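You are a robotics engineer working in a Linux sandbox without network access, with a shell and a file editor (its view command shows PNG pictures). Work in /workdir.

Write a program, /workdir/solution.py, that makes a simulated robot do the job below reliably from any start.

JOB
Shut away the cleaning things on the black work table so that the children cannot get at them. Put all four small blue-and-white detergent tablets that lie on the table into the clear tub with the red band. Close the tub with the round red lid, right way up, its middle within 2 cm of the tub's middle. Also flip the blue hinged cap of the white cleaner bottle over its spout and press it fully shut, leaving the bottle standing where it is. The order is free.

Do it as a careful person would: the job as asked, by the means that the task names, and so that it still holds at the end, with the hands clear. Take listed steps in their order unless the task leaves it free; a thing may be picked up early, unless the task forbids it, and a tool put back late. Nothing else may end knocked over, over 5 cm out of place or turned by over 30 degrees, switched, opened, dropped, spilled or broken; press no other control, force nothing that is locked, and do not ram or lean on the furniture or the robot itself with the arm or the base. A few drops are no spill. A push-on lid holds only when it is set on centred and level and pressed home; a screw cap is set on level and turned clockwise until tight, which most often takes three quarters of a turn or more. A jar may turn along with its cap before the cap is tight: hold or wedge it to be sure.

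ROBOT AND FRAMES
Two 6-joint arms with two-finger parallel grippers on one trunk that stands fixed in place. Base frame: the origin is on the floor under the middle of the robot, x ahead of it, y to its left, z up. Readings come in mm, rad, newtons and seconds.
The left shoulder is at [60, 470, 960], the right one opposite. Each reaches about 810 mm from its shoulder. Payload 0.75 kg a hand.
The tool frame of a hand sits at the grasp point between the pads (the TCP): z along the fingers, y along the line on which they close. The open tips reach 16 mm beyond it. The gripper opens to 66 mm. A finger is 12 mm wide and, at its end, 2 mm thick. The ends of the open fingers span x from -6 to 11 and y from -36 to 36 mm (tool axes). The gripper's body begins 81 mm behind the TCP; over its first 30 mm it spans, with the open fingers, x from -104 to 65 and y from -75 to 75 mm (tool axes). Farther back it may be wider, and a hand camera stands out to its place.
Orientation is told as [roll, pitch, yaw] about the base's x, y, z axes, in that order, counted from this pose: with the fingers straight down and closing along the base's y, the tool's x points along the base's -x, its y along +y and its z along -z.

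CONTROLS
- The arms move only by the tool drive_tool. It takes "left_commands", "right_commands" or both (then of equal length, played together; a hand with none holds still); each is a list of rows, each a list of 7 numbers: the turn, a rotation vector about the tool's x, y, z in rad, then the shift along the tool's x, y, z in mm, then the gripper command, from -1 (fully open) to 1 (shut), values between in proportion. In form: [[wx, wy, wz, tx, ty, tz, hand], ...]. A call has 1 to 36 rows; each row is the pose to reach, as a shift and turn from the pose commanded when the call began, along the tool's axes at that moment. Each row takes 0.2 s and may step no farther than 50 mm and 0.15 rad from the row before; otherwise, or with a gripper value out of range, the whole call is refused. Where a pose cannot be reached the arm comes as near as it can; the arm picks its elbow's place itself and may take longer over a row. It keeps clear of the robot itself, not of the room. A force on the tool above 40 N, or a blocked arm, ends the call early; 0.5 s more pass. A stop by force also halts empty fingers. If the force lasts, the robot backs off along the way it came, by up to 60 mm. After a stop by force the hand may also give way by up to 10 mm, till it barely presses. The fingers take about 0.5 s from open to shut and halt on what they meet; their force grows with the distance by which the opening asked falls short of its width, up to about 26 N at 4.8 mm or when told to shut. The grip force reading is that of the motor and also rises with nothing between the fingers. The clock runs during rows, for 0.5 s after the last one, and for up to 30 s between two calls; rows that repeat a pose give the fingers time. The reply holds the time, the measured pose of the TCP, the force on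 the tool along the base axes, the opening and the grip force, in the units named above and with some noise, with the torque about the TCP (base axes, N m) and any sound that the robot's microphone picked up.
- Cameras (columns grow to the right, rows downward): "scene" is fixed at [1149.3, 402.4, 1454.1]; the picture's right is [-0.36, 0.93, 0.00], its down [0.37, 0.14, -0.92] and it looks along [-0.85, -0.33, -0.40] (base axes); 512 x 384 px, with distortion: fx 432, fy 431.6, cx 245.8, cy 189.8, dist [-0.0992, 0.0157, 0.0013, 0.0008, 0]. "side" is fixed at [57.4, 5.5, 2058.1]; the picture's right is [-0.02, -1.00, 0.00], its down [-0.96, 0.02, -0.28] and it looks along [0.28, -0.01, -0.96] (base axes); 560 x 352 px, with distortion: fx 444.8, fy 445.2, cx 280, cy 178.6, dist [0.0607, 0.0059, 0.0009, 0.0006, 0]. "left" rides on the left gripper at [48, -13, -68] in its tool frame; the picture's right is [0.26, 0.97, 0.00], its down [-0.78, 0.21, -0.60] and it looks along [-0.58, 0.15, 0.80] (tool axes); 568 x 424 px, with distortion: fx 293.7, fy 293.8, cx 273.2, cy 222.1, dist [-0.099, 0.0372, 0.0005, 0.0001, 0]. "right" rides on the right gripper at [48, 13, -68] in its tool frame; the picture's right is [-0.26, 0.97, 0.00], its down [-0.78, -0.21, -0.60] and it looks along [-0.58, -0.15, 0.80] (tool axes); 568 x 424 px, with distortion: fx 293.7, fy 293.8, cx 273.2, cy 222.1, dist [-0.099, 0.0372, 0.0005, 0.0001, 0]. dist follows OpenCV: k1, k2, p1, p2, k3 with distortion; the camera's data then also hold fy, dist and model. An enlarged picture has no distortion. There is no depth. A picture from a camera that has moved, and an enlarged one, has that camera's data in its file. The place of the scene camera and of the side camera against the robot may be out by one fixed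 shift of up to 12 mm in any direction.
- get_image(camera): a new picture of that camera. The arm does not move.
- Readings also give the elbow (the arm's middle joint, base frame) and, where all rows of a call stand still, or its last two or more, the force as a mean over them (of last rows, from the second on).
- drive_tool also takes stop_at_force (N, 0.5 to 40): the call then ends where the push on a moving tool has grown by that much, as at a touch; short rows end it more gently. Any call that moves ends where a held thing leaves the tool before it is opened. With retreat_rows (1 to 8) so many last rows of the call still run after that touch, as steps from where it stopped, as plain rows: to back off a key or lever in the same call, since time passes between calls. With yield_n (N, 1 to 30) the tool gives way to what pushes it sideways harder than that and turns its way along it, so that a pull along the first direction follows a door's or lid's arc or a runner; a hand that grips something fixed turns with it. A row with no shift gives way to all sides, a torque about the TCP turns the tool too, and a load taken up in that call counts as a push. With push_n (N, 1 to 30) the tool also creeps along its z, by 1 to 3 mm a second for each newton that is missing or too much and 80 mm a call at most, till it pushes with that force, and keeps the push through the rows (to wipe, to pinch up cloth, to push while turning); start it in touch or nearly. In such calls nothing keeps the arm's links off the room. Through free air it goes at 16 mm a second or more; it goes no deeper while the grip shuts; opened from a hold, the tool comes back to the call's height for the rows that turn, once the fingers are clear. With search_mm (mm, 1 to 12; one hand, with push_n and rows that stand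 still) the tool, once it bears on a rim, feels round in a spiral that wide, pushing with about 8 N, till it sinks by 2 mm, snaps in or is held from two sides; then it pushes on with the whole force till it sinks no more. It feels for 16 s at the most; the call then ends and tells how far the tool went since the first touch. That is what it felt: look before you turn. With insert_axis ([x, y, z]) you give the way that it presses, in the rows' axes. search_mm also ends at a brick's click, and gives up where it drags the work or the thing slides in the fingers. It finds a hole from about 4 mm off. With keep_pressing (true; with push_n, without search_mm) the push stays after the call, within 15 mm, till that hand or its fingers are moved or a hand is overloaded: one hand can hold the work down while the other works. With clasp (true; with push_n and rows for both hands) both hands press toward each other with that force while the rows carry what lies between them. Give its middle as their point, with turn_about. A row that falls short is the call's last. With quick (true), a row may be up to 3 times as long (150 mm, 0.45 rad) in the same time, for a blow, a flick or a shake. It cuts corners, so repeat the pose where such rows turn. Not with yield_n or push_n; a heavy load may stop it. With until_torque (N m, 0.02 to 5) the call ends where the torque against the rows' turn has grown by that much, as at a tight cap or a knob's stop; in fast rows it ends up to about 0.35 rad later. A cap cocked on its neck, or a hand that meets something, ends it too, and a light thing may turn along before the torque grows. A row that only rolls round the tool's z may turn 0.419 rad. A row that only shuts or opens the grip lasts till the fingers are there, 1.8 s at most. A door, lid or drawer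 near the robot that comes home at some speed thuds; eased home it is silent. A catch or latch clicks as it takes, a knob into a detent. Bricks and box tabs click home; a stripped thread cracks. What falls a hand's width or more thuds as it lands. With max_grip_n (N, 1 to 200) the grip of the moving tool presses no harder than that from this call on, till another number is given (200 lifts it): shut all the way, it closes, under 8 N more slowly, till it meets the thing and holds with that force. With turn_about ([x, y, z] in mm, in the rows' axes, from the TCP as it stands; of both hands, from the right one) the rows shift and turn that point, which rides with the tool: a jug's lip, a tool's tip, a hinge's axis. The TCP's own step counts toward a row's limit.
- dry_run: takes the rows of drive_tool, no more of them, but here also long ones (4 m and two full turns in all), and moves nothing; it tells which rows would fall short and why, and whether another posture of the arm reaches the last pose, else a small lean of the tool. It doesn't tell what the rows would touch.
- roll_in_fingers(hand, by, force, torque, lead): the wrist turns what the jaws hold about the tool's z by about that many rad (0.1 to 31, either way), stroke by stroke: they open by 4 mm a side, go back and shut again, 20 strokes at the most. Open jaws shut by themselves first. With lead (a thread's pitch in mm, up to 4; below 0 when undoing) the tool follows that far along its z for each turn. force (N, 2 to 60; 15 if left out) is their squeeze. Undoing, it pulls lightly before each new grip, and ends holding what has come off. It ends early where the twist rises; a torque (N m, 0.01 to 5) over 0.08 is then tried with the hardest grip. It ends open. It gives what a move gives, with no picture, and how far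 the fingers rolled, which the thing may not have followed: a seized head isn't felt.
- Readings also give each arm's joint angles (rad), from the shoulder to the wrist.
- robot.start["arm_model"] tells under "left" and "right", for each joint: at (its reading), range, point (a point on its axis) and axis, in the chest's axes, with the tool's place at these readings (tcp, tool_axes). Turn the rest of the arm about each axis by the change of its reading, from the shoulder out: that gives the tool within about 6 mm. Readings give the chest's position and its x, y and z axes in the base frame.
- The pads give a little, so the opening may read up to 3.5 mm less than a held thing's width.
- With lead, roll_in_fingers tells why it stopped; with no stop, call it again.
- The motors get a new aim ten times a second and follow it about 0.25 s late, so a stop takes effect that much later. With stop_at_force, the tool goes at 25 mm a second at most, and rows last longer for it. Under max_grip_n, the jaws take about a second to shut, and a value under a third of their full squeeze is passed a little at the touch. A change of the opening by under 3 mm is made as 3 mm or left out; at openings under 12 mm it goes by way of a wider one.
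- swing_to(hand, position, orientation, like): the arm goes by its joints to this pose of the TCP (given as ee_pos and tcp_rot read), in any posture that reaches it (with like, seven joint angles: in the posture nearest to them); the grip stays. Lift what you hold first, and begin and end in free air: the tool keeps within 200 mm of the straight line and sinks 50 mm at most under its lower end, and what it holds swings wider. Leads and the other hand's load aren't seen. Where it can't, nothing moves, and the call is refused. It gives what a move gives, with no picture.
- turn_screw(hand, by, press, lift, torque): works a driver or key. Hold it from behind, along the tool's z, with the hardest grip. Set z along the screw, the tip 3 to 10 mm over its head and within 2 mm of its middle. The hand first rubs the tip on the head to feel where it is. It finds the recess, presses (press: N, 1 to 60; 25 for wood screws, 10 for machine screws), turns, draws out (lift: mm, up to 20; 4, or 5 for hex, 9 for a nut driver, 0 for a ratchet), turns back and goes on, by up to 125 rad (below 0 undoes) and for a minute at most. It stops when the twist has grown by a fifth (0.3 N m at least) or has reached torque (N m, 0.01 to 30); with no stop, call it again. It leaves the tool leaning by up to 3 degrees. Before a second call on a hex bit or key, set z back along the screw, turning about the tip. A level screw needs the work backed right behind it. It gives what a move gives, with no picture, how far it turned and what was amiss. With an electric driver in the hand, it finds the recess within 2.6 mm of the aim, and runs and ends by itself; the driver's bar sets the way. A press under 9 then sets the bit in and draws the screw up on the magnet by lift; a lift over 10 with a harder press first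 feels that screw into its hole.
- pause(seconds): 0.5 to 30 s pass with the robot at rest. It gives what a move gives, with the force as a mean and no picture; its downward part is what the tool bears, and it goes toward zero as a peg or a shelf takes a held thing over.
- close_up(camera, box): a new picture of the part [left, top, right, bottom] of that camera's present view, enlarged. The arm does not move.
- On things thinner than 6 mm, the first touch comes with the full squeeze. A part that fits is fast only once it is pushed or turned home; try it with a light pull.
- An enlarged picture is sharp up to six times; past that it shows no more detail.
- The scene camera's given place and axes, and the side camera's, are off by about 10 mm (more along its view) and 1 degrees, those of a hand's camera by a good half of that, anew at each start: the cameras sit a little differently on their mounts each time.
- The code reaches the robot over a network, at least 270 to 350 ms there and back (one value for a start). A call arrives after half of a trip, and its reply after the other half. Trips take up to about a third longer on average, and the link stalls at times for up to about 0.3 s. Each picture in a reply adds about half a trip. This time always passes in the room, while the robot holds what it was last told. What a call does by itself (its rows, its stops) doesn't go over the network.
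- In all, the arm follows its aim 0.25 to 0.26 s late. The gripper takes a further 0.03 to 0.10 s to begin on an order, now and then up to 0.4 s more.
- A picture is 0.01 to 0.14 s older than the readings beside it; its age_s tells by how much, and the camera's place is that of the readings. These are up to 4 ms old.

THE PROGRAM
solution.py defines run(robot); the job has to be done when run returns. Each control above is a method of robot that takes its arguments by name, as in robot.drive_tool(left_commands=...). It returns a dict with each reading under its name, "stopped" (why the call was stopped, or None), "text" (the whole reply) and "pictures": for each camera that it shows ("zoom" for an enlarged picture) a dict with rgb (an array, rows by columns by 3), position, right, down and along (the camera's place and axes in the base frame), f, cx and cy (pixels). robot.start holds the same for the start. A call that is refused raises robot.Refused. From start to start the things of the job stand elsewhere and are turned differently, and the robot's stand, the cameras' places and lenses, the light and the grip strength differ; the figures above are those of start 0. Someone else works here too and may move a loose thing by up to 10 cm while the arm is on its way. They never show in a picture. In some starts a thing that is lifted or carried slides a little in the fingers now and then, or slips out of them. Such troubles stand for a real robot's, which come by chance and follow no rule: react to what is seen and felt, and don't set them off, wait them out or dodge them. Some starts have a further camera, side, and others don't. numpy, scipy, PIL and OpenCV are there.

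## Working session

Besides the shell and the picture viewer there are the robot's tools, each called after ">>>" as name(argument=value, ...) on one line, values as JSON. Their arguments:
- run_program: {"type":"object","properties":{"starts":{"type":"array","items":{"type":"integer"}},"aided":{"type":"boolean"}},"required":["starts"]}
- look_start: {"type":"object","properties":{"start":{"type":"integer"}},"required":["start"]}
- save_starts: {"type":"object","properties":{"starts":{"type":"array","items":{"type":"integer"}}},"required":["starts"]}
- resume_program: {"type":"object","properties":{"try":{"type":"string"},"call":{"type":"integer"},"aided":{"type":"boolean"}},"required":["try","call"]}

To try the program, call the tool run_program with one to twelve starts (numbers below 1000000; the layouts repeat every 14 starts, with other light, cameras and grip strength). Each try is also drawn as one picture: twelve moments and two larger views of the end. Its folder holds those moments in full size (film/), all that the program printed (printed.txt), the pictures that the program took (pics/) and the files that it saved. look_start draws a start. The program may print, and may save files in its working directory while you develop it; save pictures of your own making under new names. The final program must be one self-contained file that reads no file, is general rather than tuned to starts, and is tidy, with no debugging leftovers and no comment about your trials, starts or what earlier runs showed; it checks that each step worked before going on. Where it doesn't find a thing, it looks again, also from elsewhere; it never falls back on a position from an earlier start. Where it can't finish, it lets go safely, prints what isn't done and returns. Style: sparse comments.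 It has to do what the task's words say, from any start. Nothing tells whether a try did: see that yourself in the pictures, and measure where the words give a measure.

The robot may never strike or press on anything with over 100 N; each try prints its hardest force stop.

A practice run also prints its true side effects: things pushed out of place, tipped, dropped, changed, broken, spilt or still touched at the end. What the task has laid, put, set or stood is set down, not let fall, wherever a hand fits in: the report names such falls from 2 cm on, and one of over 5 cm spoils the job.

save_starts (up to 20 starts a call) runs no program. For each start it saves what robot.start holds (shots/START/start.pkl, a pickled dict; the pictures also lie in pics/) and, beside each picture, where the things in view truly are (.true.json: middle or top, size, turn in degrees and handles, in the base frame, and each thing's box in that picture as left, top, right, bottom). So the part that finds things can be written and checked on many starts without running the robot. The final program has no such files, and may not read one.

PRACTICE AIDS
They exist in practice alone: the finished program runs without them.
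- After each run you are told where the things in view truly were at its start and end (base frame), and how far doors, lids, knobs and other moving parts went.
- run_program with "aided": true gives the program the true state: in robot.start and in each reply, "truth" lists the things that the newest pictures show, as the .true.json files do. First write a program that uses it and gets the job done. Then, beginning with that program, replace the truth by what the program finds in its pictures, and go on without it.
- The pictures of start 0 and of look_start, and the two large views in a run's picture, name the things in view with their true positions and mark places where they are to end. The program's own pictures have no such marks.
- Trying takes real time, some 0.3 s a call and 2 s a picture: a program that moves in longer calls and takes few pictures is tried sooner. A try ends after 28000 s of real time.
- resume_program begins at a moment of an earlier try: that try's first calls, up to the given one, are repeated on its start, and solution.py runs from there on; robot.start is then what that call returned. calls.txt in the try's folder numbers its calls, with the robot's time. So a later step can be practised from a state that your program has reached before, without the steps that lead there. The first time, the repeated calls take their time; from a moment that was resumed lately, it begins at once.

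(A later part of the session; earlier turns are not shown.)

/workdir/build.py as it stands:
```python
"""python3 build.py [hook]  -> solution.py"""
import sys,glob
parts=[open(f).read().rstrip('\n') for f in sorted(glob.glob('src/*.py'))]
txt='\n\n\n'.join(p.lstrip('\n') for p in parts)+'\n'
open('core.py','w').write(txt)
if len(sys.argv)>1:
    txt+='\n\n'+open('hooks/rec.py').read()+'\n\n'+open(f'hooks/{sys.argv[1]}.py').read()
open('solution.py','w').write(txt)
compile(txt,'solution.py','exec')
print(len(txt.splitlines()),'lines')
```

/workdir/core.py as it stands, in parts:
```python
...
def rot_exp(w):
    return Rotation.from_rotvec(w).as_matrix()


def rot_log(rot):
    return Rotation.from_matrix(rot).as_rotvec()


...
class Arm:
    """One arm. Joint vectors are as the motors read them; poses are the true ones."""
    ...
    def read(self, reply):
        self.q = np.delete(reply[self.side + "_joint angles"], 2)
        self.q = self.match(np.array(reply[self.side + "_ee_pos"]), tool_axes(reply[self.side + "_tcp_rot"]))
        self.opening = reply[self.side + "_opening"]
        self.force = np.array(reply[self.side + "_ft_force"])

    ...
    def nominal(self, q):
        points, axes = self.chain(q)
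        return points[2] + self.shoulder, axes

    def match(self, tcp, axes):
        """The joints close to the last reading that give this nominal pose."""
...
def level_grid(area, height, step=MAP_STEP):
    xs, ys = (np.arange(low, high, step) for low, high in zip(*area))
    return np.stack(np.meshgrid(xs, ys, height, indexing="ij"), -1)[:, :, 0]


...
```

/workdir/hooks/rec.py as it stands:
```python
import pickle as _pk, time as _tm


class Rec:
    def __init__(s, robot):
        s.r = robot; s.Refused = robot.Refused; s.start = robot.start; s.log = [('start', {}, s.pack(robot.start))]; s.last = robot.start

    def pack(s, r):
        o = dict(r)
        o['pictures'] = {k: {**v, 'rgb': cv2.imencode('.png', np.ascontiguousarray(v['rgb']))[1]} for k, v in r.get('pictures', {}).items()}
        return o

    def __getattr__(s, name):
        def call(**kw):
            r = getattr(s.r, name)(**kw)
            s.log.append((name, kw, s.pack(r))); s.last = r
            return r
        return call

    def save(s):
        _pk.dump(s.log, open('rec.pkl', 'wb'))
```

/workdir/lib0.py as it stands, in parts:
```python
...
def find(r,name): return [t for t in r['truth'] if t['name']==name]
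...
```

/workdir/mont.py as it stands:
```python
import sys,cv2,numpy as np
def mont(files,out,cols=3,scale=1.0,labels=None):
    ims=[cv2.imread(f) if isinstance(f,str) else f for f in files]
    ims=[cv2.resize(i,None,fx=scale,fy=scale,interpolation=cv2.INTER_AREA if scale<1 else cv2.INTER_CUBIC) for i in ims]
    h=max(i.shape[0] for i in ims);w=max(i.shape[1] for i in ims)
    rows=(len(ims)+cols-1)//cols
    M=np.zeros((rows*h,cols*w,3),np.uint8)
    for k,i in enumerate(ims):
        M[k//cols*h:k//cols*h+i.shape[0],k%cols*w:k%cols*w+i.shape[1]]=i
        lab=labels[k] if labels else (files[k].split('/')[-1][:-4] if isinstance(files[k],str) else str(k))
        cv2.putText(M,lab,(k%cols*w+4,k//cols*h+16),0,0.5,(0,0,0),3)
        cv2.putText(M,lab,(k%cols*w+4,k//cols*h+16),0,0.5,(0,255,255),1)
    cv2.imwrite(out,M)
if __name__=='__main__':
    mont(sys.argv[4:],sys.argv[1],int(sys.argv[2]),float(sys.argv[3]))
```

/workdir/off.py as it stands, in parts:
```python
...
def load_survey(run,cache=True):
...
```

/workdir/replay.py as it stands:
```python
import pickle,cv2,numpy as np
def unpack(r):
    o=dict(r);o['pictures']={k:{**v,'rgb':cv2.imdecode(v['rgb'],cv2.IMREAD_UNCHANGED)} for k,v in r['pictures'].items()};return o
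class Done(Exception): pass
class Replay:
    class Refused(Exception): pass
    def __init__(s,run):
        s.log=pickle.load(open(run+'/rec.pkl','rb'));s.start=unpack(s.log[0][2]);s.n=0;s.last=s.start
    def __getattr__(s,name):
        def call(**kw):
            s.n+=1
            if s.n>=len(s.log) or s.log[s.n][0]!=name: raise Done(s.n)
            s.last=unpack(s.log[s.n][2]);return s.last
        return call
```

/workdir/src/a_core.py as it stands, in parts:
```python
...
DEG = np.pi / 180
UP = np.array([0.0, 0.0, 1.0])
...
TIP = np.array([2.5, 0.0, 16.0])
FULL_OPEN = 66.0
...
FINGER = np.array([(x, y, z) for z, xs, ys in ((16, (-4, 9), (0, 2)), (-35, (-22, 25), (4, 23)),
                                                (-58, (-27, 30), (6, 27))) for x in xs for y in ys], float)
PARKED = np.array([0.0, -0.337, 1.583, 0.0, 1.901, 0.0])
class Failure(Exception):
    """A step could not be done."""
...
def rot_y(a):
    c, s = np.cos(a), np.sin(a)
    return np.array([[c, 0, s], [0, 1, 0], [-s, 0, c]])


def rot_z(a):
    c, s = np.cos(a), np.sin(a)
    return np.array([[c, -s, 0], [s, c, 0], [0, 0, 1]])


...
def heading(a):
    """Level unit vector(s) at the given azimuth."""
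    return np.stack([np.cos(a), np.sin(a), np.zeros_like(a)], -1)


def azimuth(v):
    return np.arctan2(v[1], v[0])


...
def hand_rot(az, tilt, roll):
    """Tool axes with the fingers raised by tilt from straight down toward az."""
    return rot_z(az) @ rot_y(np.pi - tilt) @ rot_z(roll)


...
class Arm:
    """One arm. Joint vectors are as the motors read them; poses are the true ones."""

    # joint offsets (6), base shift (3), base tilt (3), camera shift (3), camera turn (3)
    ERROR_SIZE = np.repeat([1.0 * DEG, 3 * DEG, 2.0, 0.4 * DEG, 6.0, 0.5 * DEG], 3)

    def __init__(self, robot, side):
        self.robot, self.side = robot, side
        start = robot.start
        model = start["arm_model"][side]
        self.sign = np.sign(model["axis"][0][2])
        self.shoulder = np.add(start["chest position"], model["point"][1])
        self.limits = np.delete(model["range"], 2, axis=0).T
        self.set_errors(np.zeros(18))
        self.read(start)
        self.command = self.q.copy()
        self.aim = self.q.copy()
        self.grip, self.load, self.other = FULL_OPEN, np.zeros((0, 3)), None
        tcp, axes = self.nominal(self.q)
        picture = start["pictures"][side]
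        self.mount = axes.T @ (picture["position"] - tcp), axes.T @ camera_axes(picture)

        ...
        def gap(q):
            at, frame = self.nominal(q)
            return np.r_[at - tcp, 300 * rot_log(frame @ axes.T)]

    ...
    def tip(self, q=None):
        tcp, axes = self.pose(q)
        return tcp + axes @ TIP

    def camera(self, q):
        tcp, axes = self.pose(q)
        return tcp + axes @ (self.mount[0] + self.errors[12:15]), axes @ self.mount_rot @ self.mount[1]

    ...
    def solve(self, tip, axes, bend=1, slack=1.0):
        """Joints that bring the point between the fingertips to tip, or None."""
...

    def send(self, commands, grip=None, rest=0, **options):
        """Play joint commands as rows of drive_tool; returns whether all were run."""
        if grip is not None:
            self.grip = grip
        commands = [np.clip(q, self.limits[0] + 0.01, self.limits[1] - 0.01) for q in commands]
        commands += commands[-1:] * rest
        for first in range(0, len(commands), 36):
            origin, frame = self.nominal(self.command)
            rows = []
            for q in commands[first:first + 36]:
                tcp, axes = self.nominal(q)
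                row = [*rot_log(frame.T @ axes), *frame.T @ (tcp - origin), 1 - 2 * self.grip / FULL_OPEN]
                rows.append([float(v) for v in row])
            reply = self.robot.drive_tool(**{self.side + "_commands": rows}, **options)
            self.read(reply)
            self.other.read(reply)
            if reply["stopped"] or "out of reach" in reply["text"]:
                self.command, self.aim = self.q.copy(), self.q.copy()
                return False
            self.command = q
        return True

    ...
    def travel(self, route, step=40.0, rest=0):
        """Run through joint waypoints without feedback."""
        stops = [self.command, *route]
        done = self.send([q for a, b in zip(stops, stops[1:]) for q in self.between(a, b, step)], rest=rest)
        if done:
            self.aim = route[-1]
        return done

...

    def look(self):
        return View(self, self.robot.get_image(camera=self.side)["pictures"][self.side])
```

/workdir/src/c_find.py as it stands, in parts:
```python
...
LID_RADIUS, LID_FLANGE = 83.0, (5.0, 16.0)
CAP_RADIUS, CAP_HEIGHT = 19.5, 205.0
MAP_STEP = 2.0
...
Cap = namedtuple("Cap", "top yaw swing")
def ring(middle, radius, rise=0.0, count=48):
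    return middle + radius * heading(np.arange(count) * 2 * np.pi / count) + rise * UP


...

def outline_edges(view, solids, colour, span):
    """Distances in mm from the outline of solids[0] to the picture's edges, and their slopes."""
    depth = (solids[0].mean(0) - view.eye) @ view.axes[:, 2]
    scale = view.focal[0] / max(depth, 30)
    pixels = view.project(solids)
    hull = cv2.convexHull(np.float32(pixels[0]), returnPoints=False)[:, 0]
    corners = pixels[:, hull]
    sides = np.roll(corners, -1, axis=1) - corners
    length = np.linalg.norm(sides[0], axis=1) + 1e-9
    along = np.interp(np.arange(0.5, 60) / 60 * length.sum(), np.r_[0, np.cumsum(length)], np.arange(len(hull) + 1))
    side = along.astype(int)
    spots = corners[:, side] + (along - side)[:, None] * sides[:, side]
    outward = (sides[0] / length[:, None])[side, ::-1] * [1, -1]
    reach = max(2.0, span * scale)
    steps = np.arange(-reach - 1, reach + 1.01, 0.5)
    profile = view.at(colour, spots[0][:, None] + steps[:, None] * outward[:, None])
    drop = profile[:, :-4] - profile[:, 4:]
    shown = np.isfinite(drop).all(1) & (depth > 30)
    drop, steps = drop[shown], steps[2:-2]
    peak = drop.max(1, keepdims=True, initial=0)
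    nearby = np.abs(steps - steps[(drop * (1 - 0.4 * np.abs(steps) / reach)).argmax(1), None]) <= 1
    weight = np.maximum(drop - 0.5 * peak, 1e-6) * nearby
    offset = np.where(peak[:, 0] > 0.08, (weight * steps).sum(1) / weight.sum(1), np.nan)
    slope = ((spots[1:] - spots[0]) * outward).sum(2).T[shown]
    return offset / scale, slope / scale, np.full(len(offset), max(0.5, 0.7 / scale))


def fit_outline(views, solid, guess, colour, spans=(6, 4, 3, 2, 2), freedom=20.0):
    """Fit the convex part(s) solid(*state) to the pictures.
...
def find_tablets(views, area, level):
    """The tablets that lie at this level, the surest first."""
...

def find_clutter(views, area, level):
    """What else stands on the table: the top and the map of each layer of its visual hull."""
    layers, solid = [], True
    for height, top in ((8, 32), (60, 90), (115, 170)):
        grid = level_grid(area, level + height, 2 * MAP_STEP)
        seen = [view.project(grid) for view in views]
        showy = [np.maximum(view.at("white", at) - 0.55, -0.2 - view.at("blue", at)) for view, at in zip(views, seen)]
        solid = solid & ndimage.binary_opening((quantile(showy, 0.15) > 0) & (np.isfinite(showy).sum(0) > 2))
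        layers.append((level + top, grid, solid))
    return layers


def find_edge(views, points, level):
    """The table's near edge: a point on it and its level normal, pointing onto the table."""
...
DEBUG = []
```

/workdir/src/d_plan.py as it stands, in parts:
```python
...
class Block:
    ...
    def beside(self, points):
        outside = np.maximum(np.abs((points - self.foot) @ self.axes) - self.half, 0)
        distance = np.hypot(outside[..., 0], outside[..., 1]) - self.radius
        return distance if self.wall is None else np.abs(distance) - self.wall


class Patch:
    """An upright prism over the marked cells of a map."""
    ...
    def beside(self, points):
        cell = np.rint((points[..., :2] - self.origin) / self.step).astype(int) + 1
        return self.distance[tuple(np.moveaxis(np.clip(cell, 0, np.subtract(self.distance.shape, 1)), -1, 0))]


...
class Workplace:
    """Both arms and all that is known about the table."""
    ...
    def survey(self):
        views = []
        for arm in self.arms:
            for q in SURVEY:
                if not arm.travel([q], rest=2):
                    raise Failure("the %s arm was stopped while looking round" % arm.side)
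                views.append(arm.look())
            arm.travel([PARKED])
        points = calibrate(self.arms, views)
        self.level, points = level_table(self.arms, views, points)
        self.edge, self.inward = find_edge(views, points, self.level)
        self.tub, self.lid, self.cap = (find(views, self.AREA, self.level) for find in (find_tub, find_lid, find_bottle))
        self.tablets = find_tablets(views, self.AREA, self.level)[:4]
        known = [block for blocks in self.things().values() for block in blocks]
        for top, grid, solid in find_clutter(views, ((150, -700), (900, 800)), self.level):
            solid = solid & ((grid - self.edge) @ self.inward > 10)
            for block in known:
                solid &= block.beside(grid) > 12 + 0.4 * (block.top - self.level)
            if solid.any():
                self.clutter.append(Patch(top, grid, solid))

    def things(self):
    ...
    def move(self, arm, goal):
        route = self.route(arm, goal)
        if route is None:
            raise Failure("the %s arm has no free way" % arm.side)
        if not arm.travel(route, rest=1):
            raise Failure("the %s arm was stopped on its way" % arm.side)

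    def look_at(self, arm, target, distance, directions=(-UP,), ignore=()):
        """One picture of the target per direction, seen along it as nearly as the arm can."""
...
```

View /workdir/v/cap3.png

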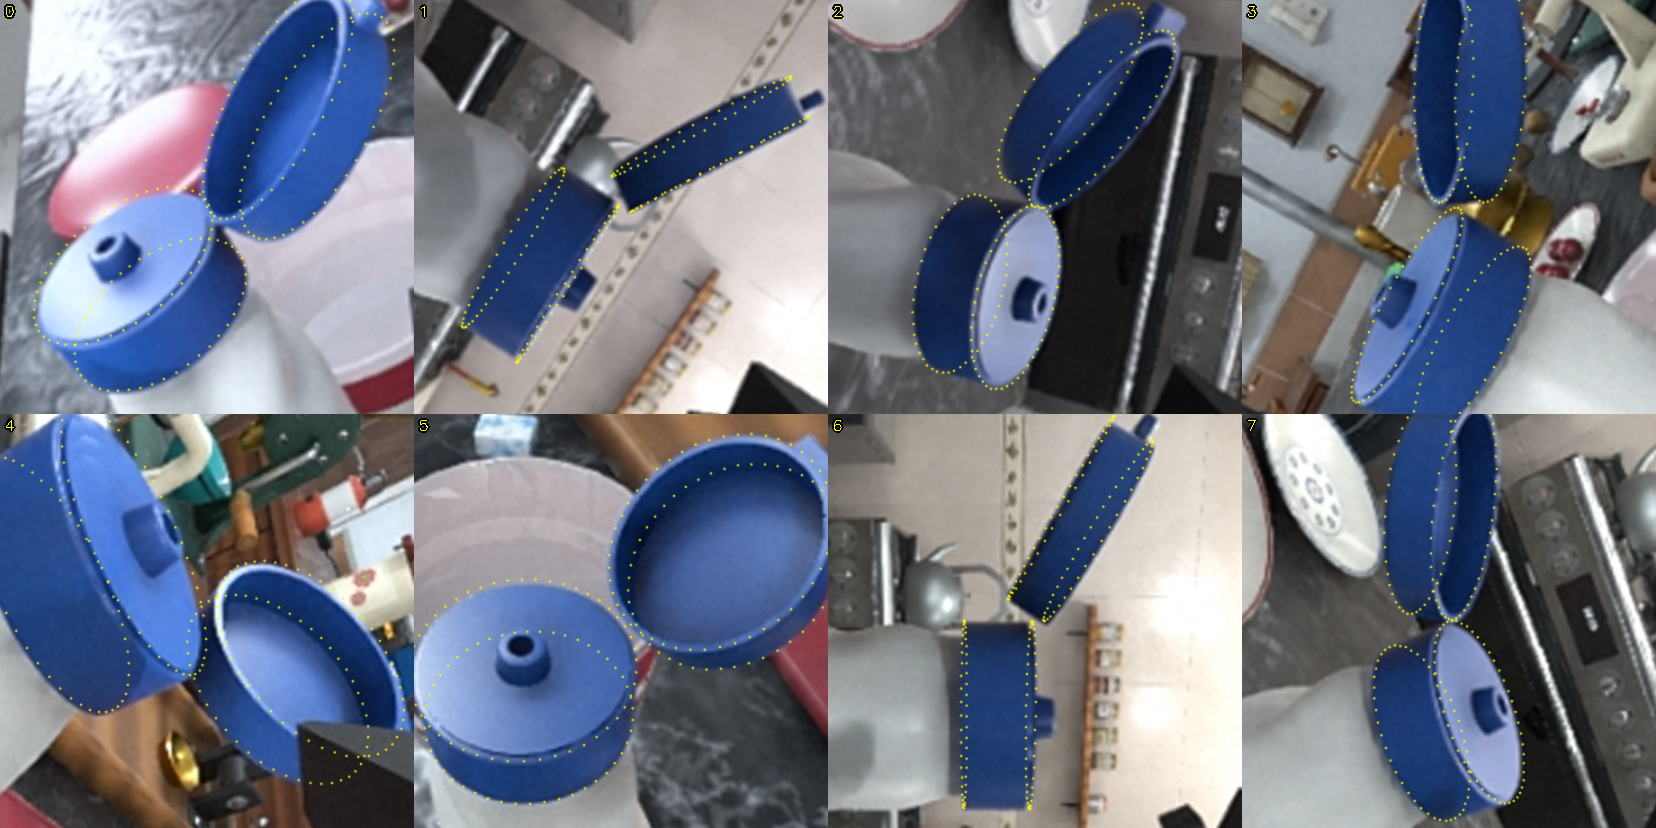

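```bash
cd /workdir && cat > t.py <<'E'
from off import *
import glob
for run in ('runs/010_start14','runs/010_start17'):
    L=pickle.load(open(run+'/hy.pkl','rb'));n=len(L)//2
    for part in (L[:n],L[n:]):
        e=np.degrees(np.array([q-c for t,c,q,f in part]))
        up=e[[8,9,10,39,40,41,42,43,44,45,46,47]];dn=e[22:33]
        print(run[-2:],'h',np.abs(up.mean(0)-dn.mean(0))/2,'bias',(up.mean(0)+dn.mean(0))/2,'sd',(up.std(0)+dn.std(0))/2)
# survey lags
for run in ['runs/010_start14','runs/010_start17']+['sv/%d'%k for k in range(0,14,2)]:
    R=Replay(run);arms=[Arm(R,s) for s in('left','right')]
    for a in arms:
        pose=a.nominal(a.q);rows=[];qprev=a.q.copy();cq=a.q.copy()
        for i,(name,kw,r) in enumerate(R.log):
            k=a.side+'_commands'
            if name=='drive_tool' and k in kw:
                row=np.array(kw[k][-1]);pose=(pose[0]+pose[1]@row[3:6],pose[1]@rot_exp(row[:3]))
                a.read(r);q=a.q.copy()
                for _ in range(2): c=a.match(*pose);a.q=c
                a.q=q
                if i+1<len(R.log) and R.log[i+1][0]=='get_image' and len(rows)<10:
                    rows.append((np.sign(c-cq)*(np.abs(c-cq)>.03),np.degrees(q-c)));cq=c
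        s,e=map(np.array,zip(*rows))
        out=[]
        for j in range(6):
            m=s[:,j]!=0;A=np.c_[np.ones(m.sum()),-s[m,j]];x=np.linalg.lstsq(A,e[m,j],rcond=None)[0];out.append((*x,np.std(A@x-e[m,j])))
        out=np.array(out);print(run[-3:],a.side[0],'h',out[:,1],'bias',out[:,0],'sd',out[:,2])
E
python3 t.py
```

```text
14 h [0.18 0.97 0.38 0.13 0.25 0.22] bias [ 0.17  0.71  0.02 -0.36  0.15  0.15] sd [0.07 0.11 0.14 0.1  0.13 0.16]
14 h [0.12 1.06 0.35 0.14 0.09 0.12] bias [ 0.1   1.06 -0.14 -0.16  0.34  0.  ] sd [0.05 0.19 0.18 0.13 0.17 0.09]
17 h [0.08 0.88 0.44 0.19 0.18 0.16] bias [ 0.2   0.83 -0.02 -0.55  0.11  0.28] sd [0.05 0.12 0.14 0.1  0.11 0.13]
17 h [0.13 1.06 0.46 0.16 0.2  0.18] bias [ 0.14  1.06 -0.07 -0.43  0.25  0.16] sd [0.05 0.15 0.21 0.09 0.19 0.19]
t14 l h [0.07 0.89 0.64 0.15 0.06 0.13] bias [ 0.3   0.61  0.07 -0.37  0.17 -0.1 ] sd [0.29 0.38 0.27 0.23 0.28 0.19]
t14 r h [0.03 0.69 0.12 0.23 0.23 0.33] bias [ 0.37  0.59  0.11 -0.54  0.2   0.2 ] sd [0.4  0.35 0.55 0.37 0.37 0.26]
t17 l h [0.1  0.61 0.3  0.27 0.15 0.27] bias [ 0.36  0.78 -0.33 -0.53  0.28  0.12] sd [0.28 0.29 0.19 0.26 0.24 0.24]
t17 r h [0.01 0.78 0.42 0.19 0.04 0.28] bias [ 0.27  0.61 -0.01 -0.4   0.18  0.02] sd [0.32 0.31 0.24 0.38 0.18 0.19]
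v/0 l h [ 0.17  0.47  0.11  0.14 -0.01  0.06] bias [ 0.44  0.41 -0.03 -0.49  0.29  0.26] sd [0.45 0.53 0.36 0.32 0.28 0.31]
v/0 r h [-0.    0.53  0.29  0.09  0.2   0.01] bias [ 0.61  0.38  0.13 -0.68  0.09  0.39] sd [0.91 0.47 0.35 0.86 0.2  0.66]
v/2 l h [-0.04  0.3   0.01  0.14  0.1   0.2 ] bias [ 0.39  0.53 -0.02 -0.5   0.17  0.16] sd [0.45 0.45 0.34 0.55 0.13 0.38]
v/2 r h [ 0.1   0.66  0.48  0.02  0.01 -0.15] bias [ 0.66  0.51 -0.14 -0.71  0.19  0.34] sd [1.01 0.63 0.6  0.85 0.39 0.62]
v/4 l h [-0.12  0.51  0.36 -0.02  0.28  0.02] bias [ 0.39  0.42  0.01 -0.55  0.1   0.34] sd [0.77 0.53 0.37 0.89 0.16 0.63]
v/4 r h [-0.03  0.54  0.36  0.04 -0.03  0.04] bias [ 0.64  0.31  0.12 -0.64  0.17  0.3 ] sd [0.71 0.56 0.7  0.73 0.24 0.51]
v/6 l h [-0.28  0.38  0.21 -0.09 -0.   -0.11] bias [ 0.97  0.26  0.19 -1.01  0.19  0.7 ] sd [1.39 0.45 0.38 1.45 0.26 1.16]
v/6 r h [ 0.25  0.39  0.15  0.3  -0.03 -0.38] bias [ 0.9   0.4  -0.02 -0.94  0.24  0.55] sd [1.73 0.59 0.65 1.25 0.27 1.02]
v/8 l h [-0.09  0.41  0.2   0.03 -0.02 -0.26] bias [ 1.06  0.32  0.06 -1.09  0.21  0.76] sd [1.6  0.5  0.35 1.44 0.32 1.18]
v/8 r h [-0.31  0.53  0.26 -0.18  0.19  0.22] bias [ 0.41  0.45  0.01 -0.51  0.28  0.26] sd [0.87 0.53 0.57 0.92 0.29 0.7 ]
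/10 l h [-0.32  0.41  0.21 -0.14  0.1  -0.09] bias [ 0.57  0.46 -0.09 -0.62  0.23  0.36] sd [1.12 0.58 0.37 1.16 0.32 0.88]
/10 r h [-0.12  0.39  0.23  0.06  0.26 -0.  ] bias [ 0.77  0.49 -0.17 -0.88  0.15  0.5 ] sd [0.91 0.6  0.44 1.02 0.32 0.76]
/12 l h [-0.23  0.42  0.1  -0.09  0.12  0.16] bias [ 0.44  0.58 -0.21 -0.54  0.35  0.39] sd [0.87 0.57 0.59 0.98 0.32 0.65]
/12 r h [-0.02  0.44  0.13  0.    0.07 -0.19] bias [ 0.75  0.46 -0.04 -0.77  0.32  0.49] sd [1.03 0.53 0.36 0.93 0.31 0.77]
```

```bash
cd /workdir && cat > t.py <<'E'
from off import *
def jac(a,q):
    p,R=a.nominal(q)
    return np.array([np.r_[(a.nominal(q+1e-5*u)[0]-p)/1e3,rot_log(a.nominal(q+1e-5*u)[1]@R.T)] for u in np.eye(6)]).T*1e5
for run in ('runs/010_start14','runs/010_start17'):
    L=pickle.load(open(run+'/hy.pkl','rb'));n=len(L)//2
    R=Replay(run);a=Arm(R,'left')
    T={r['time']:r for _,_,r in R.log if 'left_ft_torque' in r}
    for part in (L[:n],L[n:]):
        tau=np.array([jac(a,q).T@np.r_[f,T[t]['left_ft_torque']] for t,c,q,f in part]);e=np.array([c-q for t,c,q,f in part])
        out=[]
        for j in range(6):
            A=np.c_[np.ones(len(e)),e[:,j]];x=np.linalg.lstsq(A,tau[:,j],rcond=None)[0];out.append((x[1],np.degrees(-x[0]/x[1]),np.std(A@x-tau[:,j]),np.std(tau[:,j])))
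        out=np.array(out);print('K',out[:,0],'zero at',out[:,1],'res',out[:,2],'sd',out[:,3])
print([r['text'] for _,_,r in R.log[100:101]])
E
python3 t.py
```

```text
K [ -90.38   26.55 -484.43  -46.97  343.58   -3.84] zero at [-0.17 -1.74 -0.    0.36 -0.11 -0.22] res [0.29 0.78 1.76 0.14 1.46 0.04] sd [0.42 0.87 3.9  0.22 2.23 0.04]
K [ -99.98   42.23 -514.73  -34.93  243.51  -11.74] zero at [-0.09 -1.6   0.21  0.24 -0.44 -0.02] res [0.4  1.16 2.75 0.16 2.93 0.03] sd [0.47 1.36 4.46 0.2  3.14 0.05]
K [-130.2    63.42 -522.77  -36.21  379.83   -7.76] zero at [-0.22 -1.27 -0.    0.44 -0.05 -0.31] res [0.32 0.7  1.74 0.13 1.85 0.03] sd [0.42 1.11 4.65 0.19 2.58 0.04]
K [-167.91   72.18 -536.18  -34.04  465.05   -8.66] zero at [-0.11 -1.61  0.12  0.4  -0.31 -0.13] res [0.33 1.3  2.73 0.13 2.7  0.04] sd [0.49 1.76 5.22 0.17 3.52 0.06]
["time: 191.7\nleft_ee_pos: [383.6, 244.0, 1033.1]\nleft_tcp_rot: [0.066, -0.1, -0.722]\nleft_ft_force: [-11.1, 9.7, -8.3]\nleft_ft_torque: [-0.18, -0.4, -0.06]\nleft_opening: 66.1\nleft_finger_force: 0.1\nleft_joint angles: [0.639, 0.052, 0.0, 1.604, -0.059, 1.384, -0.073]\nleft_elbow: [119.9, 425.0, 1257.0]\nright_ee_pos: [301.3, -469.4, 1158.2]\nright_tcp_rot: [0.002, 0.01, 0.0]\nright_ft_force: [1.9, 0.2, 0.7]\nright_ft_torque: [0.01, -0.04, -0.04]\nright_opening: 66.1\nright_finger_force: 0.1\nright_joint angles: [0.002, -0.332, 0.0, 1.58, 0.002, 1.904, 0.0]\nright_elbow: [18.8, -470.1, 1263.0]\nleft joints allow a turn about the tool's z of: [2.967, -3.142]\nchest position: [-0.1, -0.1, 959.9]\nchest axes: [[1.0, 0.0, 0.0], [0.0, 1.0, 0.0], [0.0, 0.0, 1.0]]"]
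```

```bash
cd /workdir && cat > t.py <<'E'
from off import *
def jac(a,q):
    p,R=a.nominal(q)
    return np.array([np.r_[(a.nominal(q+1e-5*u)[0]-p)/1e3,rot_log(a.nominal(q+1e-5*u)[1]@R.T)] for u in np.eye(6)]).T*1e5
for run in ('runs/010_start14','runs/010_start17'):
    L=pickle.load(open(run+'/hy.pkl','rb'));n=len(L)//2
    R=Replay(run);a=Arm(R,'left')
    T={r['time']:r for _,_,r in R.log if 'left_ft_torque' in r}
    for part in (L[:n],L[n:]):
        A=[];b=[];A2=[];b2=[]
        for t,c,q,f in part:
            M=-np.linalg.inv(jac(a,q)).T
            A.append(np.c_[M[:3]*(c-q),np.eye(3)]);b.append(f)
            A2.append(np.c_[M[3:]*(c-q),np.eye(3)]);b2.append(T[t]['left_ft_torque'])
        for A,b in((A,b),(A2,b2)):
            A=np.vstack(A);b=np.concatenate(b);x=np.linalg.lstsq(A,b,rcond=None)[0];print(x,np.std(A@x-b).round(3),np.std(b).round(3))
E
python3 t.py
```

```text
[  37.32  158.28  154.68 -442.05   64.68   10.67   -4.58    3.03   -0.97] 2.512 7.644
[-21.05  11.91  12.64  11.54  14.51   3.    -0.13  -0.11  -0.02] 0.118 0.195
[  62.53  170.27  141.39  -83.26 -127.57   -0.09   -9.94    3.97   -0.28] 3.745 9.753
[-57.92   4.4    6.16   0.68   5.67  10.51  -0.01  -0.09   0.01] 0.15 0.173
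[  84.48  171.27  178.75 -442.49   69.74  -19.69   -5.54    3.84   -0.92] 2.55 8.823
[-42.52  22.42  -4.25   9.1   28.06   4.96  -0.19  -0.25  -0.05] 0.112 0.212
[ 150.71  161.29  171.12  -31.17 -132.79  -22.88   -9.05    4.46   -1.22] 4.233 11.138
[-59.01  18.65  -0.91  -0.45  -1.61   5.61  -0.02  -0.25   0.02] 0.167 0.207
```

```bash
cd /workdir && python3 - <<'E'
import re
s=open('src/a_core.py').read()
s=s.replace('''    ERROR_SIZE = np.repeat([1.0 * DEG, 3 * DEG, 2.0, 0.4 * DEG, 6.0, 0.5 * DEG], 3)
''','''    ERROR_SIZE = np.repeat([1.0 * DEG, 3 * DEG, 2.0, 0.4 * DEG, 6.0, 0.5 * DEG], 3)
    # how far friction lets each joint trail its motor, and how far it sags
    PLAY = np.array([0.1, 0.9, 0.38, 0.14, 0.16, 0.15]) * DEG
    SAG = np.array([0.15, 0.75, 0.0, -0.35, 0.2, 0.15]) * DEG
''')
s=s.replace('''        self.command = self.q.copy()
        self.aim = self.q.copy()
''','''        self.command, self.aim = self.q.copy(), self.q.copy()
        self.sag, self.lead = self.SAG.copy(), np.zeros(6)
''')
a=s.index('    def send(');b=s.index('    def look(')
s=s[:a]+'''    def line(self, start, tip, axes, step=8.0, slack=0.5):
        """Joint targets along the straight way from the joints start to a pose, or None."""
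        origin, frame = self.tip(start), self.pose(start)[1]
        turn = rot_log(axes @ frame.T)
        count = int(max(np.linalg.norm(tip - origin), 250 * np.linalg.norm(turn)) / step) + 1
        path = [start]
        for share in np.arange(1, count + 1) / count:
            q = self.solve(origin + share * (tip - origin), rot_exp(share * turn) @ frame, np.sign(start[4]), slack)
            if q is None or np.abs(q - path[-1]).max() > 0.1 + step / 40:
                return None
            path.append(q)
        return path[1:]

    def between(self, a, b, step):
        """Joint vectors from a (left out) to b, close enough together to be rows."""
        poses = [self.nominal(a + (b - a) * t) for t in np.linspace(0, 1, 9)]
        pace = max(max(np.linalg.norm(v[0] - u[0]) / step, np.linalg.norm(rot_log(u[1].T @ v[1])) / 0.13)
                   for u, v in zip(poses, poses[1:]))
        count = max(1, int(np.ceil(8 * pace)))
        return [a + (b - a) * k / count for k in range(1, count + 1)]

    def send(self, commands, rest=0, **options):
        """Play joint commands as rows of drive_tool; returns whether all were run."""
        stops = [self.command, *np.clip(commands, self.limits[0] + 0.01, self.limits[1] - 0.01)]
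        commands = [q for a, b in zip(stops, stops[1:]) for q in self.between(a, b, 45)] + stops[-1:] * rest
        for first in range(0, len(commands), 36):
            origin, frame = self.nominal(self.command)
            rows = []
            for q in commands[first:first + 36]:
                tcp, axes = self.nominal(q)
                row = [*rot_log(frame.T @ axes), *frame.T @ (tcp - origin), 1 - 2 * self.grip / FULL_OPEN]
                rows.append([float(v) for v in row])
            self.reply = self.robot.drive_tool(**{self.side + "_commands": rows}, **options)
            self.read(self.reply)
            self.other.read(self.reply)
            if self.reply["stopped"] or "out of reach" in self.reply["text"]:
                self.command, self.aim = self.q.copy(), self.q.copy()
                self.sag, self.lead = self.SAG.copy(), np.zeros(6)
                return False
            self.command = q
        return True

    def follow(self, path, free=True, **options):
        """Run through joint targets, leading each motor by its play.

        A free move, which touches nothing, also corrects the estimate of the sag.
        """
        commands = []
        for before, q in zip([self.q if free else self.aim, *path], path):
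            self.lead = np.clip(self.lead + 8 * (q - before), -self.PLAY, self.PLAY)
            commands.append(q - self.sag + self.lead)
        if not self.send(commands, **options):
            return False
        self.aim = path[-1]
        if free:
            loose = np.abs(self.lead) < self.PLAY
            self.lead[loose] = np.clip(self.command + self.sag - self.q, -self.PLAY, self.PLAY)[loose]
            self.sag = np.clip(self.q - self.command + self.lead, self.SAG - 2.5 * DEG, self.SAG + 2.5 * DEG)
        return True

    def miss(self):
        return self.tip() - self.tip(self.aim)

    def settle(self, tolerance=1.5):
        for _ in range(5):
            if np.linalg.norm(self.miss()) < tolerance or not self.follow([self.aim]):
                break

    def glide(self, tip, axes=None, step=8.0, **options):
        """Move the fingertips along a straight line."""
        path = self.line(self.aim, tip, self.pose(self.aim)[1] if axes is None else axes, step, 0.2)
        if path is None:
            raise Failure("the %s arm cannot reach that far" % self.side)
        return self.follow(path, **options)

    def set_grip(self, width, **options):
        self.grip = width
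        self.send([self.command], rest=2, **options)

'''+s[b:]
open('src/a_core.py','w').write(s)
s=open('src/d_plan.py').read()
s=s.replace("if not arm.travel([q], rest=2):","if not arm.follow([q], rest=2):").replace("arm.travel([PARKED])","arm.follow([PARKED])").replace("if not arm.travel(route, rest=1):","if not arm.follow(route, rest=1):")
open('src/d_plan.py','w').write(s)
s=open('src/c_find.py').read()
s=s.replace("CAP_RADIUS, CAP_HEIGHT = 19.5, 205.0","CAP_RADIUS, CAP_HEIGHT, CAP_SKIRT, FLAP_DEPTH = 20.0, 205.0, 14.0, 9.0")
s=s.replace('''def outline_edges(''','''def hinge(cap):
    return cap.top + CAP_RADIUS * heading(cap.yaw) + 2 * UP


def flap_frame(cap, swing):
    """The middle of the flap's outer face and the flap's axes."""
    axes = rot_z(cap.yaw) @ rot_y(swing)
    return hinge(cap) + axes @ [-CAP_RADIUS, 0, FLAP_DEPTH], axes


def cap_solid(cap):
    face, axes = flap_frame(cap, cap.swing)
    return (np.vstack([ring(cap.top, CAP_RADIUS, rise) for rise in (0, -CAP_SKIRT)]),
            face + np.vstack([ring(0, CAP_RADIUS, rise) for rise in (0, -FLAP_DEPTH)]) @ axes.T)


def outline_edges(''')
s=s.replace('''def find_clutter(''','''def fit_cap(views, guess):
    """The cap and its flap close to the guess, or None."""
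    def solid(x, y, z, yaw, swing):
        return cap_solid(Cap(np.array([x, y, z]), yaw / 40, swing / 40))

    start = (*guess.top, 40 * guess.yaw, 40 * guess.swing)
    state, support, seen = fit_outline(views, solid, start, "blue", (9, 6, 4, 3, 2, 2), np.array([20, 20, 3, 10, 40]))
    DEBUG.append((state, support, seen))
    return Cap(state[:3], state[3] / 40, state[4] / 40) if support > 0.55 and seen > 1.2 else None


def find_clutter(''')
open('src/c_find.py','w').write(s)
E
cat > mock.py <<'E'
"""offline workplace with ideal arms"""
from off import *
import copy
def ideal_send(self,commands,rest=0,**o):
    self.command=np.array(commands[-1]);self.q=self.command+self.sag-self.lead
    self.opening=self.grip;self.log.append(np.array(commands));self.reply={'text':'','stopped':None};return True
def workplace(run):
    arms,views,z,pts,truth=load_survey(run)
    w=Workplace.__new__(Workplace);w.arms=w.left,w.right=arms;w.left.other,w.right.other=w.right,w.left
    w.level=z;w.packed=[];w.clutter=[];w.truth=truth;w.views=views
    f=run+'/wp.pkl'
    if os.path.exists(f): w.__dict__.update(pickle.load(open(f,'rb')))
    else:
        w.edge,w.inward=find_edge(views,pts,z)
        w.tub,w.lid,w.cap=(find(views,w.AREA,z) for find in(find_tub,find_lid,find_bottle))
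        w.tablets=find_tablets(views,w.AREA,z)[:4]
        known=[b for bs in w.things().values() for b in bs]
        for top,grid,solid in find_clutter(views,((150,-700),(900,800)),z):
            solid=solid&((grid-w.edge)@w.inward>10)
            for b in known: solid&=b.beside(grid)>12+0.4*(b.top-z)
            if solid.any(): w.clutter.append(Patch(top,grid,solid))
        pickle.dump({k:getattr(w,k) for k in('edge','inward','tub','lid','cap','tablets','clutter')},open(f,'wb'))
    for a in arms:
        a.q=PARKED.copy();a.aim=a.q.copy();a.command=a.q-a.sag;a.log=[];a.opening=66.
        a.send=ideal_send.__get__(a);a.look=(lambda a=a:a.camera(a.q))
    return w
E
python3 build.py && cat > t.py <<'E'
from mock import *
w=workplace('runs/010_start14')
arm=w.right
c = w.cap.top + 20 * heading(w.cap.yaw)
for dist in (150,180,220):
    t=time.time()
    vs = w.look_at(arm, c, dist, [np.array(d, float) for d in ((0, 1, -.1), (1, 0.3, -.3), (0.3, 0.3, -1))], ignore=('cap', 'bottle'))
    print(dist,[(c-e)/dist for e,_ in vs],time.time()-t)
print([(p.top,p.beside(c[None])) for p in w.clutter])
E
python3 t.py
```

```text
933 lines
150 [array([-0.16,  0.83, -0.53]), array([-0.16,  0.83, -0.53]), array([-0.16,  0.83, -0.53])] 0.6131033897399902
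180 [array([ 0.08,  1.  , -0.03]), array([ 0.93,  0.31, -0.19]), array([ 0.36,  0.37, -0.86])] 0.3791806697845459
220 [array([ 0.08,  1.  , -0.03]), array([ 0.86,  0.41, -0.31]), array([ 0.35,  0.27, -0.9 ])] 0.38341784477233887
[(np.float64(962.0508149404266), array([151.21])), (np.float64(1020.0508149404266), array([153.1])), (np.float64(1100.0508149404266), array([172.05]))]
```

```bash
cd /workdir && cat > src/e_cap.py <<'E'
# ---------------------------------------------------------------- the cleaner's cap

STIFFNESS = np.array([160.0, 160.0, 160.0, 25.0, 25.0, 25.0]) * 1000


def nose_points():
    """The surface of the shut fingers near their end, counted from the point between the tips."""
    end, root = FINGER[:4], FINGER[4:8]
    rims = [corners[[1, 3, 3, 1]] * [[1, 1, 1], [1, 1, 1], [1, -1, 1], [1, -1, 1]] for corners in (end, root)]
    rims = [np.linspace(rim, np.roll(rim, 1, axis=0), 8).reshape(-1, 3) for rim in rims]
    return np.linspace(*rims, 35).reshape(-1, 3) - TIP


NOSE = nose_points()


def flap_touch(cap, swing, axes, beyond=6.0):
    """Where the shut fingertips are when they just touch the flap's outer face."""
    face, frame = flap_frame(cap, swing)
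    local = NOSE @ axes.T @ frame - [beyond, 0, 0]
    depth = local[np.hypot(local[:, 0], local[:, 1]) < CAP_RADIUS, 2].min()
    return face + frame @ [-beyond, 0, -depth]


def plan_flip(work, last=14 * DEG):
    """An arm and its joint path that carries the flap over with the side of the fingers."""
    cap, obstacles = work.cap, work.obstacles("cap")
    swings = np.linspace(cap.swing, last, int((cap.swing - last) / (7 * DEG)) + 2)
    for turn, roll, arm in itertools.product(range(100, 45, -10), (0, 30, -30, 150, -150, 90, -90), work.arms):
        az = cap.yaw + turn * DEG * np.sign(cap.top[1] - arm.shoulder[1])
        frames = [hand_rot(az, np.interp(swing / DEG, (20, 120), (70, 95)) * DEG, roll * DEG) for swing in swings]
        poses = [(flap_touch(cap, swing, axes), axes) for swing, axes in zip(swings, frames)]
        (first, axes), (final, end) = poses[0], poses[-1]
        first = first + 9 * flap_frame(cap, cap.swing)[1][:, 2]
        start = arm.solve(first - 75 * axes[:, 2], axes)
        path = arm.trace(start, [(first, axes), *poses, (final + 45 * UP - 25 * end[:, 2], end)], 6.0)
        if path and all(work.gap(arm, q, obstacles, 0) > 6 for q in path[::3]):
            return arm, path
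    raise Failure("no arm can get under the flap")


def plan_press(work, beyond=3.0):
    """An arm and its joint path down onto the flap, with the fingers as upright as can be."""
    cap, obstacles = work.cap, work.obstacles("cap")
    for tilt, roll, arm in itertools.product(range(15, 66, 5), (90, -90, 0), work.arms):
        axes = hand_rot(azimuth(cap.top - arm.shoulder), tilt * DEG, roll * DEG)
        touch = flap_touch(cap, 0.0, axes, beyond)
        path = arm.trace(arm.solve(touch + 45 * UP, axes), [(touch + 10 * UP, axes), (touch, axes)], 5.0)
        if path and all(work.gap(arm, q, obstacles, 0) > 6 for q in path[::3]):
            return arm, path
    raise Failure("no arm can get on top of the flap")


def yielding(arm, q, force):
    """How far the joints give way under a force on the fingertips."""
    slopes = np.array([arm.tip(q + 1e-4 * unit) - arm.tip(q) for unit in np.eye(6)]) * 1e4
    return slopes @ force / STIFFNESS
E
python3 - <<'E'
s=open('/workdir/src/a_core.py').read()
a=s.index('    def line(');b=s.index('    def between(')
s=s[:a]+'''    def trace(self, start, poses, step=8.0, slack=0.6):
        """Joint targets from the joints start on straight lines through the poses, or None."""
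        if start is None:
            return None
        path = [start]
        for tip, axes in poses:
            origin, frame = self.tip(path[-1]), self.pose(path[-1])[1]
            turn = rot_log(axes @ frame.T)
            count = int(max(np.linalg.norm(tip - origin), 120 * np.linalg.norm(turn)) / step) + 1
            for share in np.arange(1, count + 1) / count:
                q = self.solve(origin + share * (tip - origin), rot_exp(share * turn) @ frame, np.sign(start[4]), slack)
                if q is None or np.abs(q - path[-1]).max() > 0.05 + step / 40:
                    return None
                path.append(q)
        return path

'''+s[b:]
s=s.replace("path = self.line(self.aim, tip, self.pose(self.aim)[1] if axes is None else axes, step, 0.2)","path = self.trace(self.aim, [(tip, self.pose(self.aim)[1] if axes is None else axes)], step, 0.2)")
s=s.replace("        return self.follow(path, **options)","        return self.follow(path[1:], **options)")
open('/workdir/src/a_core.py','w').write(s)
E
python3 build.py && cat > t.py <<'E'
from mock import *
for k in range(14):
    w=workplace('sv/%d'%k)
    t=time.time()
    out=[]
    for f in (plan_flip,plan_press):
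        a,p=f(w);R=a.pose(p[0])[1]
        out+=[a.side,len(p),round(azimuth(R[:,2])/DEG),round(np.degrees(np.arccos(-R[2,2]))),p[0],]
    print(k,w.cap.top[:2],*out,round(time.time()-t,1))
E
python3 t.py
```

```text
995 linesTraceback (most recent call last):
  File "/workdir/t.py", line 7, in <module>
    a,p=f(w);R=a.pose(p[0])[1]
        ~^^^
  File "/workdir/core.py", line 977, in plan_flip
    raise Failure("no arm can get under the flap")
core.Failure: no arm can get under the flap
```

```bash
cd /workdir && cat > t.py <<'E'
from mock import *
w=workplace('sv/0');work=w
cap, obstacles = work.cap, work.obstacles("cap")
print(cap)
swings = np.linspace(cap.swing, 14*DEG, 20)
arm=w.right
for turn in (100,90,70):
    az = cap.yaw + turn * DEG
    frames = [hand_rot(az, np.interp(swing / DEG, (20, 120), (70, 95)) * DEG, 0) for swing in swings]
    poses = [(flap_touch(cap, swing, axes), axes) for swing, axes in zip(swings, frames)]
    for (p,R),s in list(zip(poses,swings))[::3]:
        q=arm.solve(p,R);print(round(s/DEG),p-cap.top,q,None if q is None else work.gap(arm,q,obstacles,0))
    print(arm.solve(poses[0][0]-75*frames[0][:,2],frames[0]))
E
python3 t.py
```

```text
Cap(top=array([ 488.  ,  -72.  , 1134.43]), yaw=np.float64(-0.030386644254549528), swing=2.6179938779914944)
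150 [53.09 -1.61 -3.36] [ 0.34  0.73  0.94  1.68  1.36 -1.7 ] -22.674282212144817
129 [51.13 -1.55 10.43] [ 0.35  0.72  0.92  1.68  1.36 -1.67] -8.886797409377323
107 [43.41 -1.32 22.01] [ 0.35  0.68  0.91  1.61  1.35 -1.61] 14.869310408026422
86 [33.54 -1.02 29.13] [ 0.36  0.63  0.9   1.5   1.34 -1.53] 33.58562163167184
64 [24.71 -0.75 33.2 ] [ 0.37  0.6   0.87  1.39  1.35 -1.45] 32.2490309931942
43 [12.83 -0.39 32.61] [ 0.39  0.56  0.88  1.29  1.35 -1.39] 32.886756483784666
21 [ 1.47 -0.04 26.16] [ 0.41  0.53  0.89  1.19  1.36 -1.35] 39.59797974644666
[ 0.21  0.69  1.03  1.67  1.5  -1.74]
150 [54.21 -1.65 -5.3 ] [ 0.36  0.59  1.2   1.76  1.19 -1.86] -17.603921945628862
129 [53.87 -1.64  8.24] [ 0.36  0.57  1.18  1.74  1.18 -1.82] -9.347858471028303
107 [46.25 -1.41 21.14] [ 0.37  0.53  1.17  1.66  1.16 -1.74] 13.994908213033568
86 [37.23 -1.13 29.41] [ 0.38  0.49  1.14  1.53  1.14 -1.62] 32.85105018640729
64 [27.96 -0.85 34.77] [ 0.39  0.45  1.11  1.4   1.14 -1.51] 31.240998703626616
43 [14.27 -0.43 34.17] [ 0.41  0.41  1.12  1.28  1.14 -1.43] 42.5205832509386
21 [ 1.85 -0.06 27.15] [ 0.43  0.38  1.13  1.17  1.14 -1.35] 45.55222547621507
[ 0.22  0.51  1.36  1.74  1.34 -1.91]
150 [ 57.04  -1.73 -10.2 ] [ 0.45  0.39  1.55  2.05  0.84 -2.17] 4.437560761529088
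129 [61.57 -1.87  2.12] [ 0.45  0.39  1.51  2.01  0.82 -2.12] 7.7098748644533295
107 [55.64 -1.69 18.26] [ 0.45  0.34  1.48  1.88  0.76 -1.98] 15.47687227738038
86 [47.45 -1.44 30.2 ] [ 0.46  0.3   1.44  1.66  0.71 -1.76] 24.576325445063084
64 [35.91 -1.09 38.63] [ 0.48  0.26  1.4   1.44  0.69 -1.54] 33.152012457439014
43 [17.31 -0.53 37.48] [ 0.51  0.21  1.41  1.24  0.69 -1.36] 42.9161411836384
21 [ 2.4  -0.07 28.56] [ 0.54  0.18  1.42  1.07  0.7  -1.2 ] 45.902761242051014
[ 0.33  0.24  1.8   2.03  0.99 -2.22]
```

```bash
cd /workdir && cat > t.py <<'E'
from mock import *
from mont import mont
ims=[]
for k in range(14):
    w=workplace('sv/%d'%k)
    im=np.zeros((375,190,3),np.uint8)
    g=level_grid(((150,-700),(900,800)),0,4)
    im=np.zeros(g.shape,np.uint8)
    for p,c in zip(w.clutter,((90,90,90),(0,160,255),(0,0,255))): im[p.beside(g)<1]=c
    for n,bs in w.things().items():
        for b in bs: im[b.beside(g)<=0]=(0,200,0) if n!='cap' else (255,100,0)
    ims.append(im[::-1,::-1].copy())
mont(ims,'v/cl.png',4,1.2)
E
python3 t.py
```

```text
(no output)
```

View /workdir/v/cl.png

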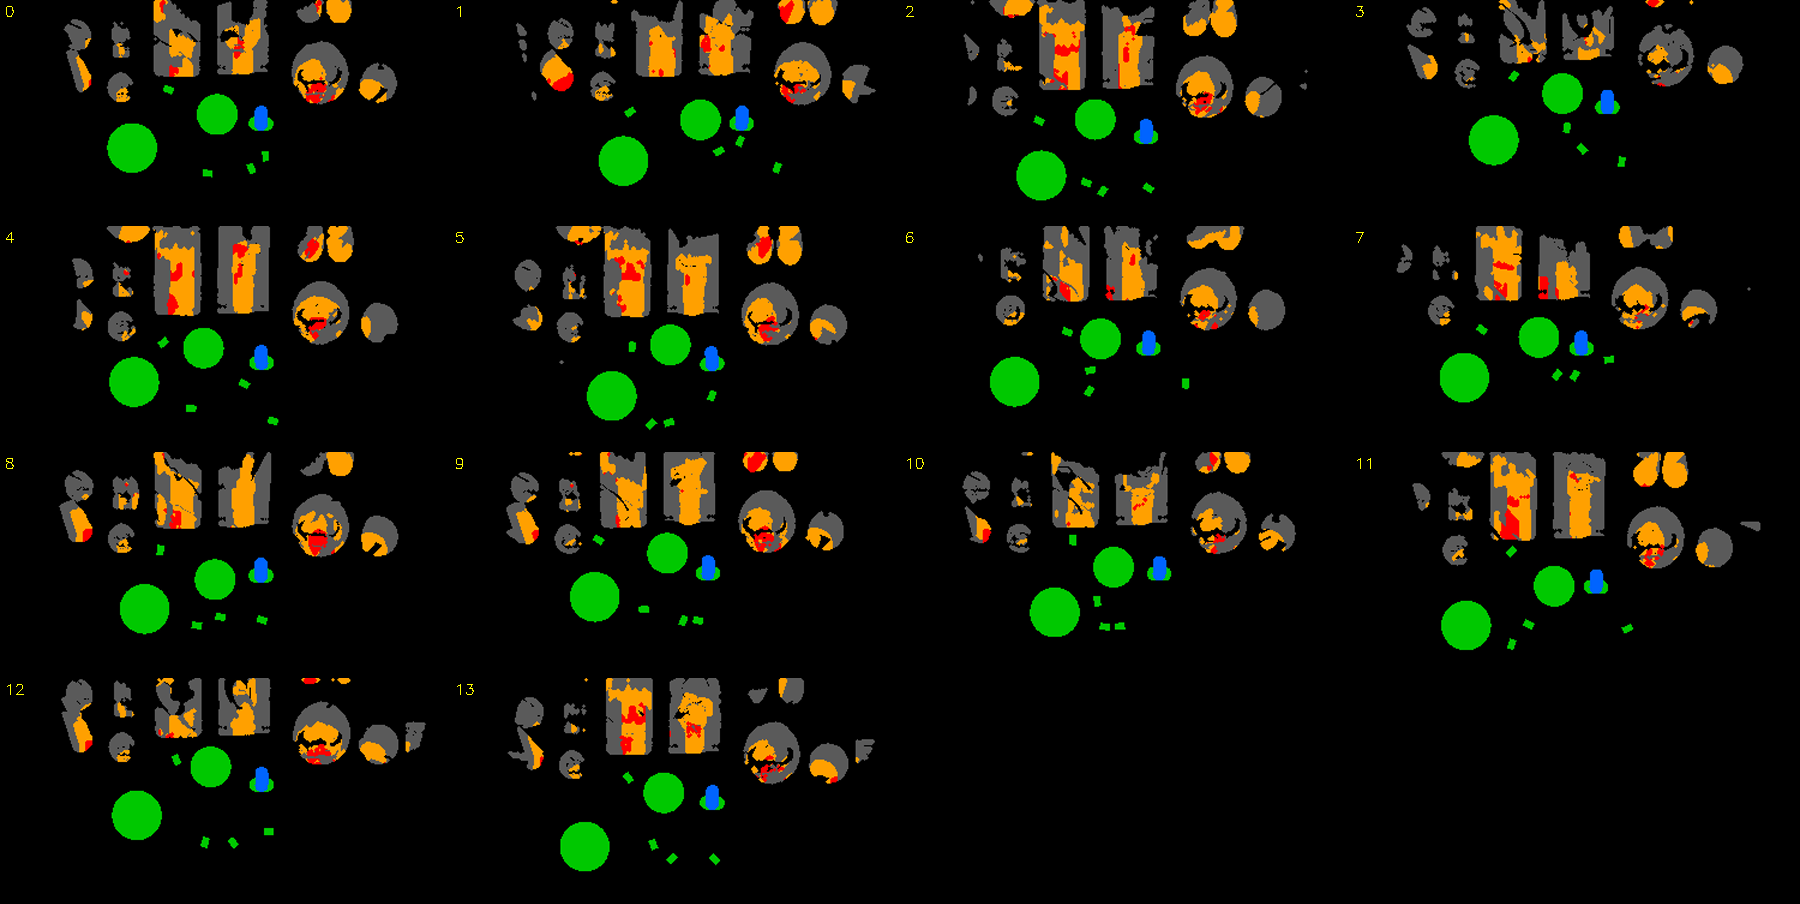

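```bash
cd /workdir && python3 mont.py v/m.png 3 1.0 sv/0/pics/000_side.png sv/1/pics/000_side.png sv/2/pics/000_side.png sv/0/pics/000_scene.png sv/1/pics/000_scene.png sv/2/pics/000_scene.png 2>&1 | tail -1; ls sv/1/pics | head -9
```

```text
000_left.json
000_left.png
000_right.json
000_right.png
000_scene.json
000_scene.png
000_side.json
000_side.png
002_left.json
```

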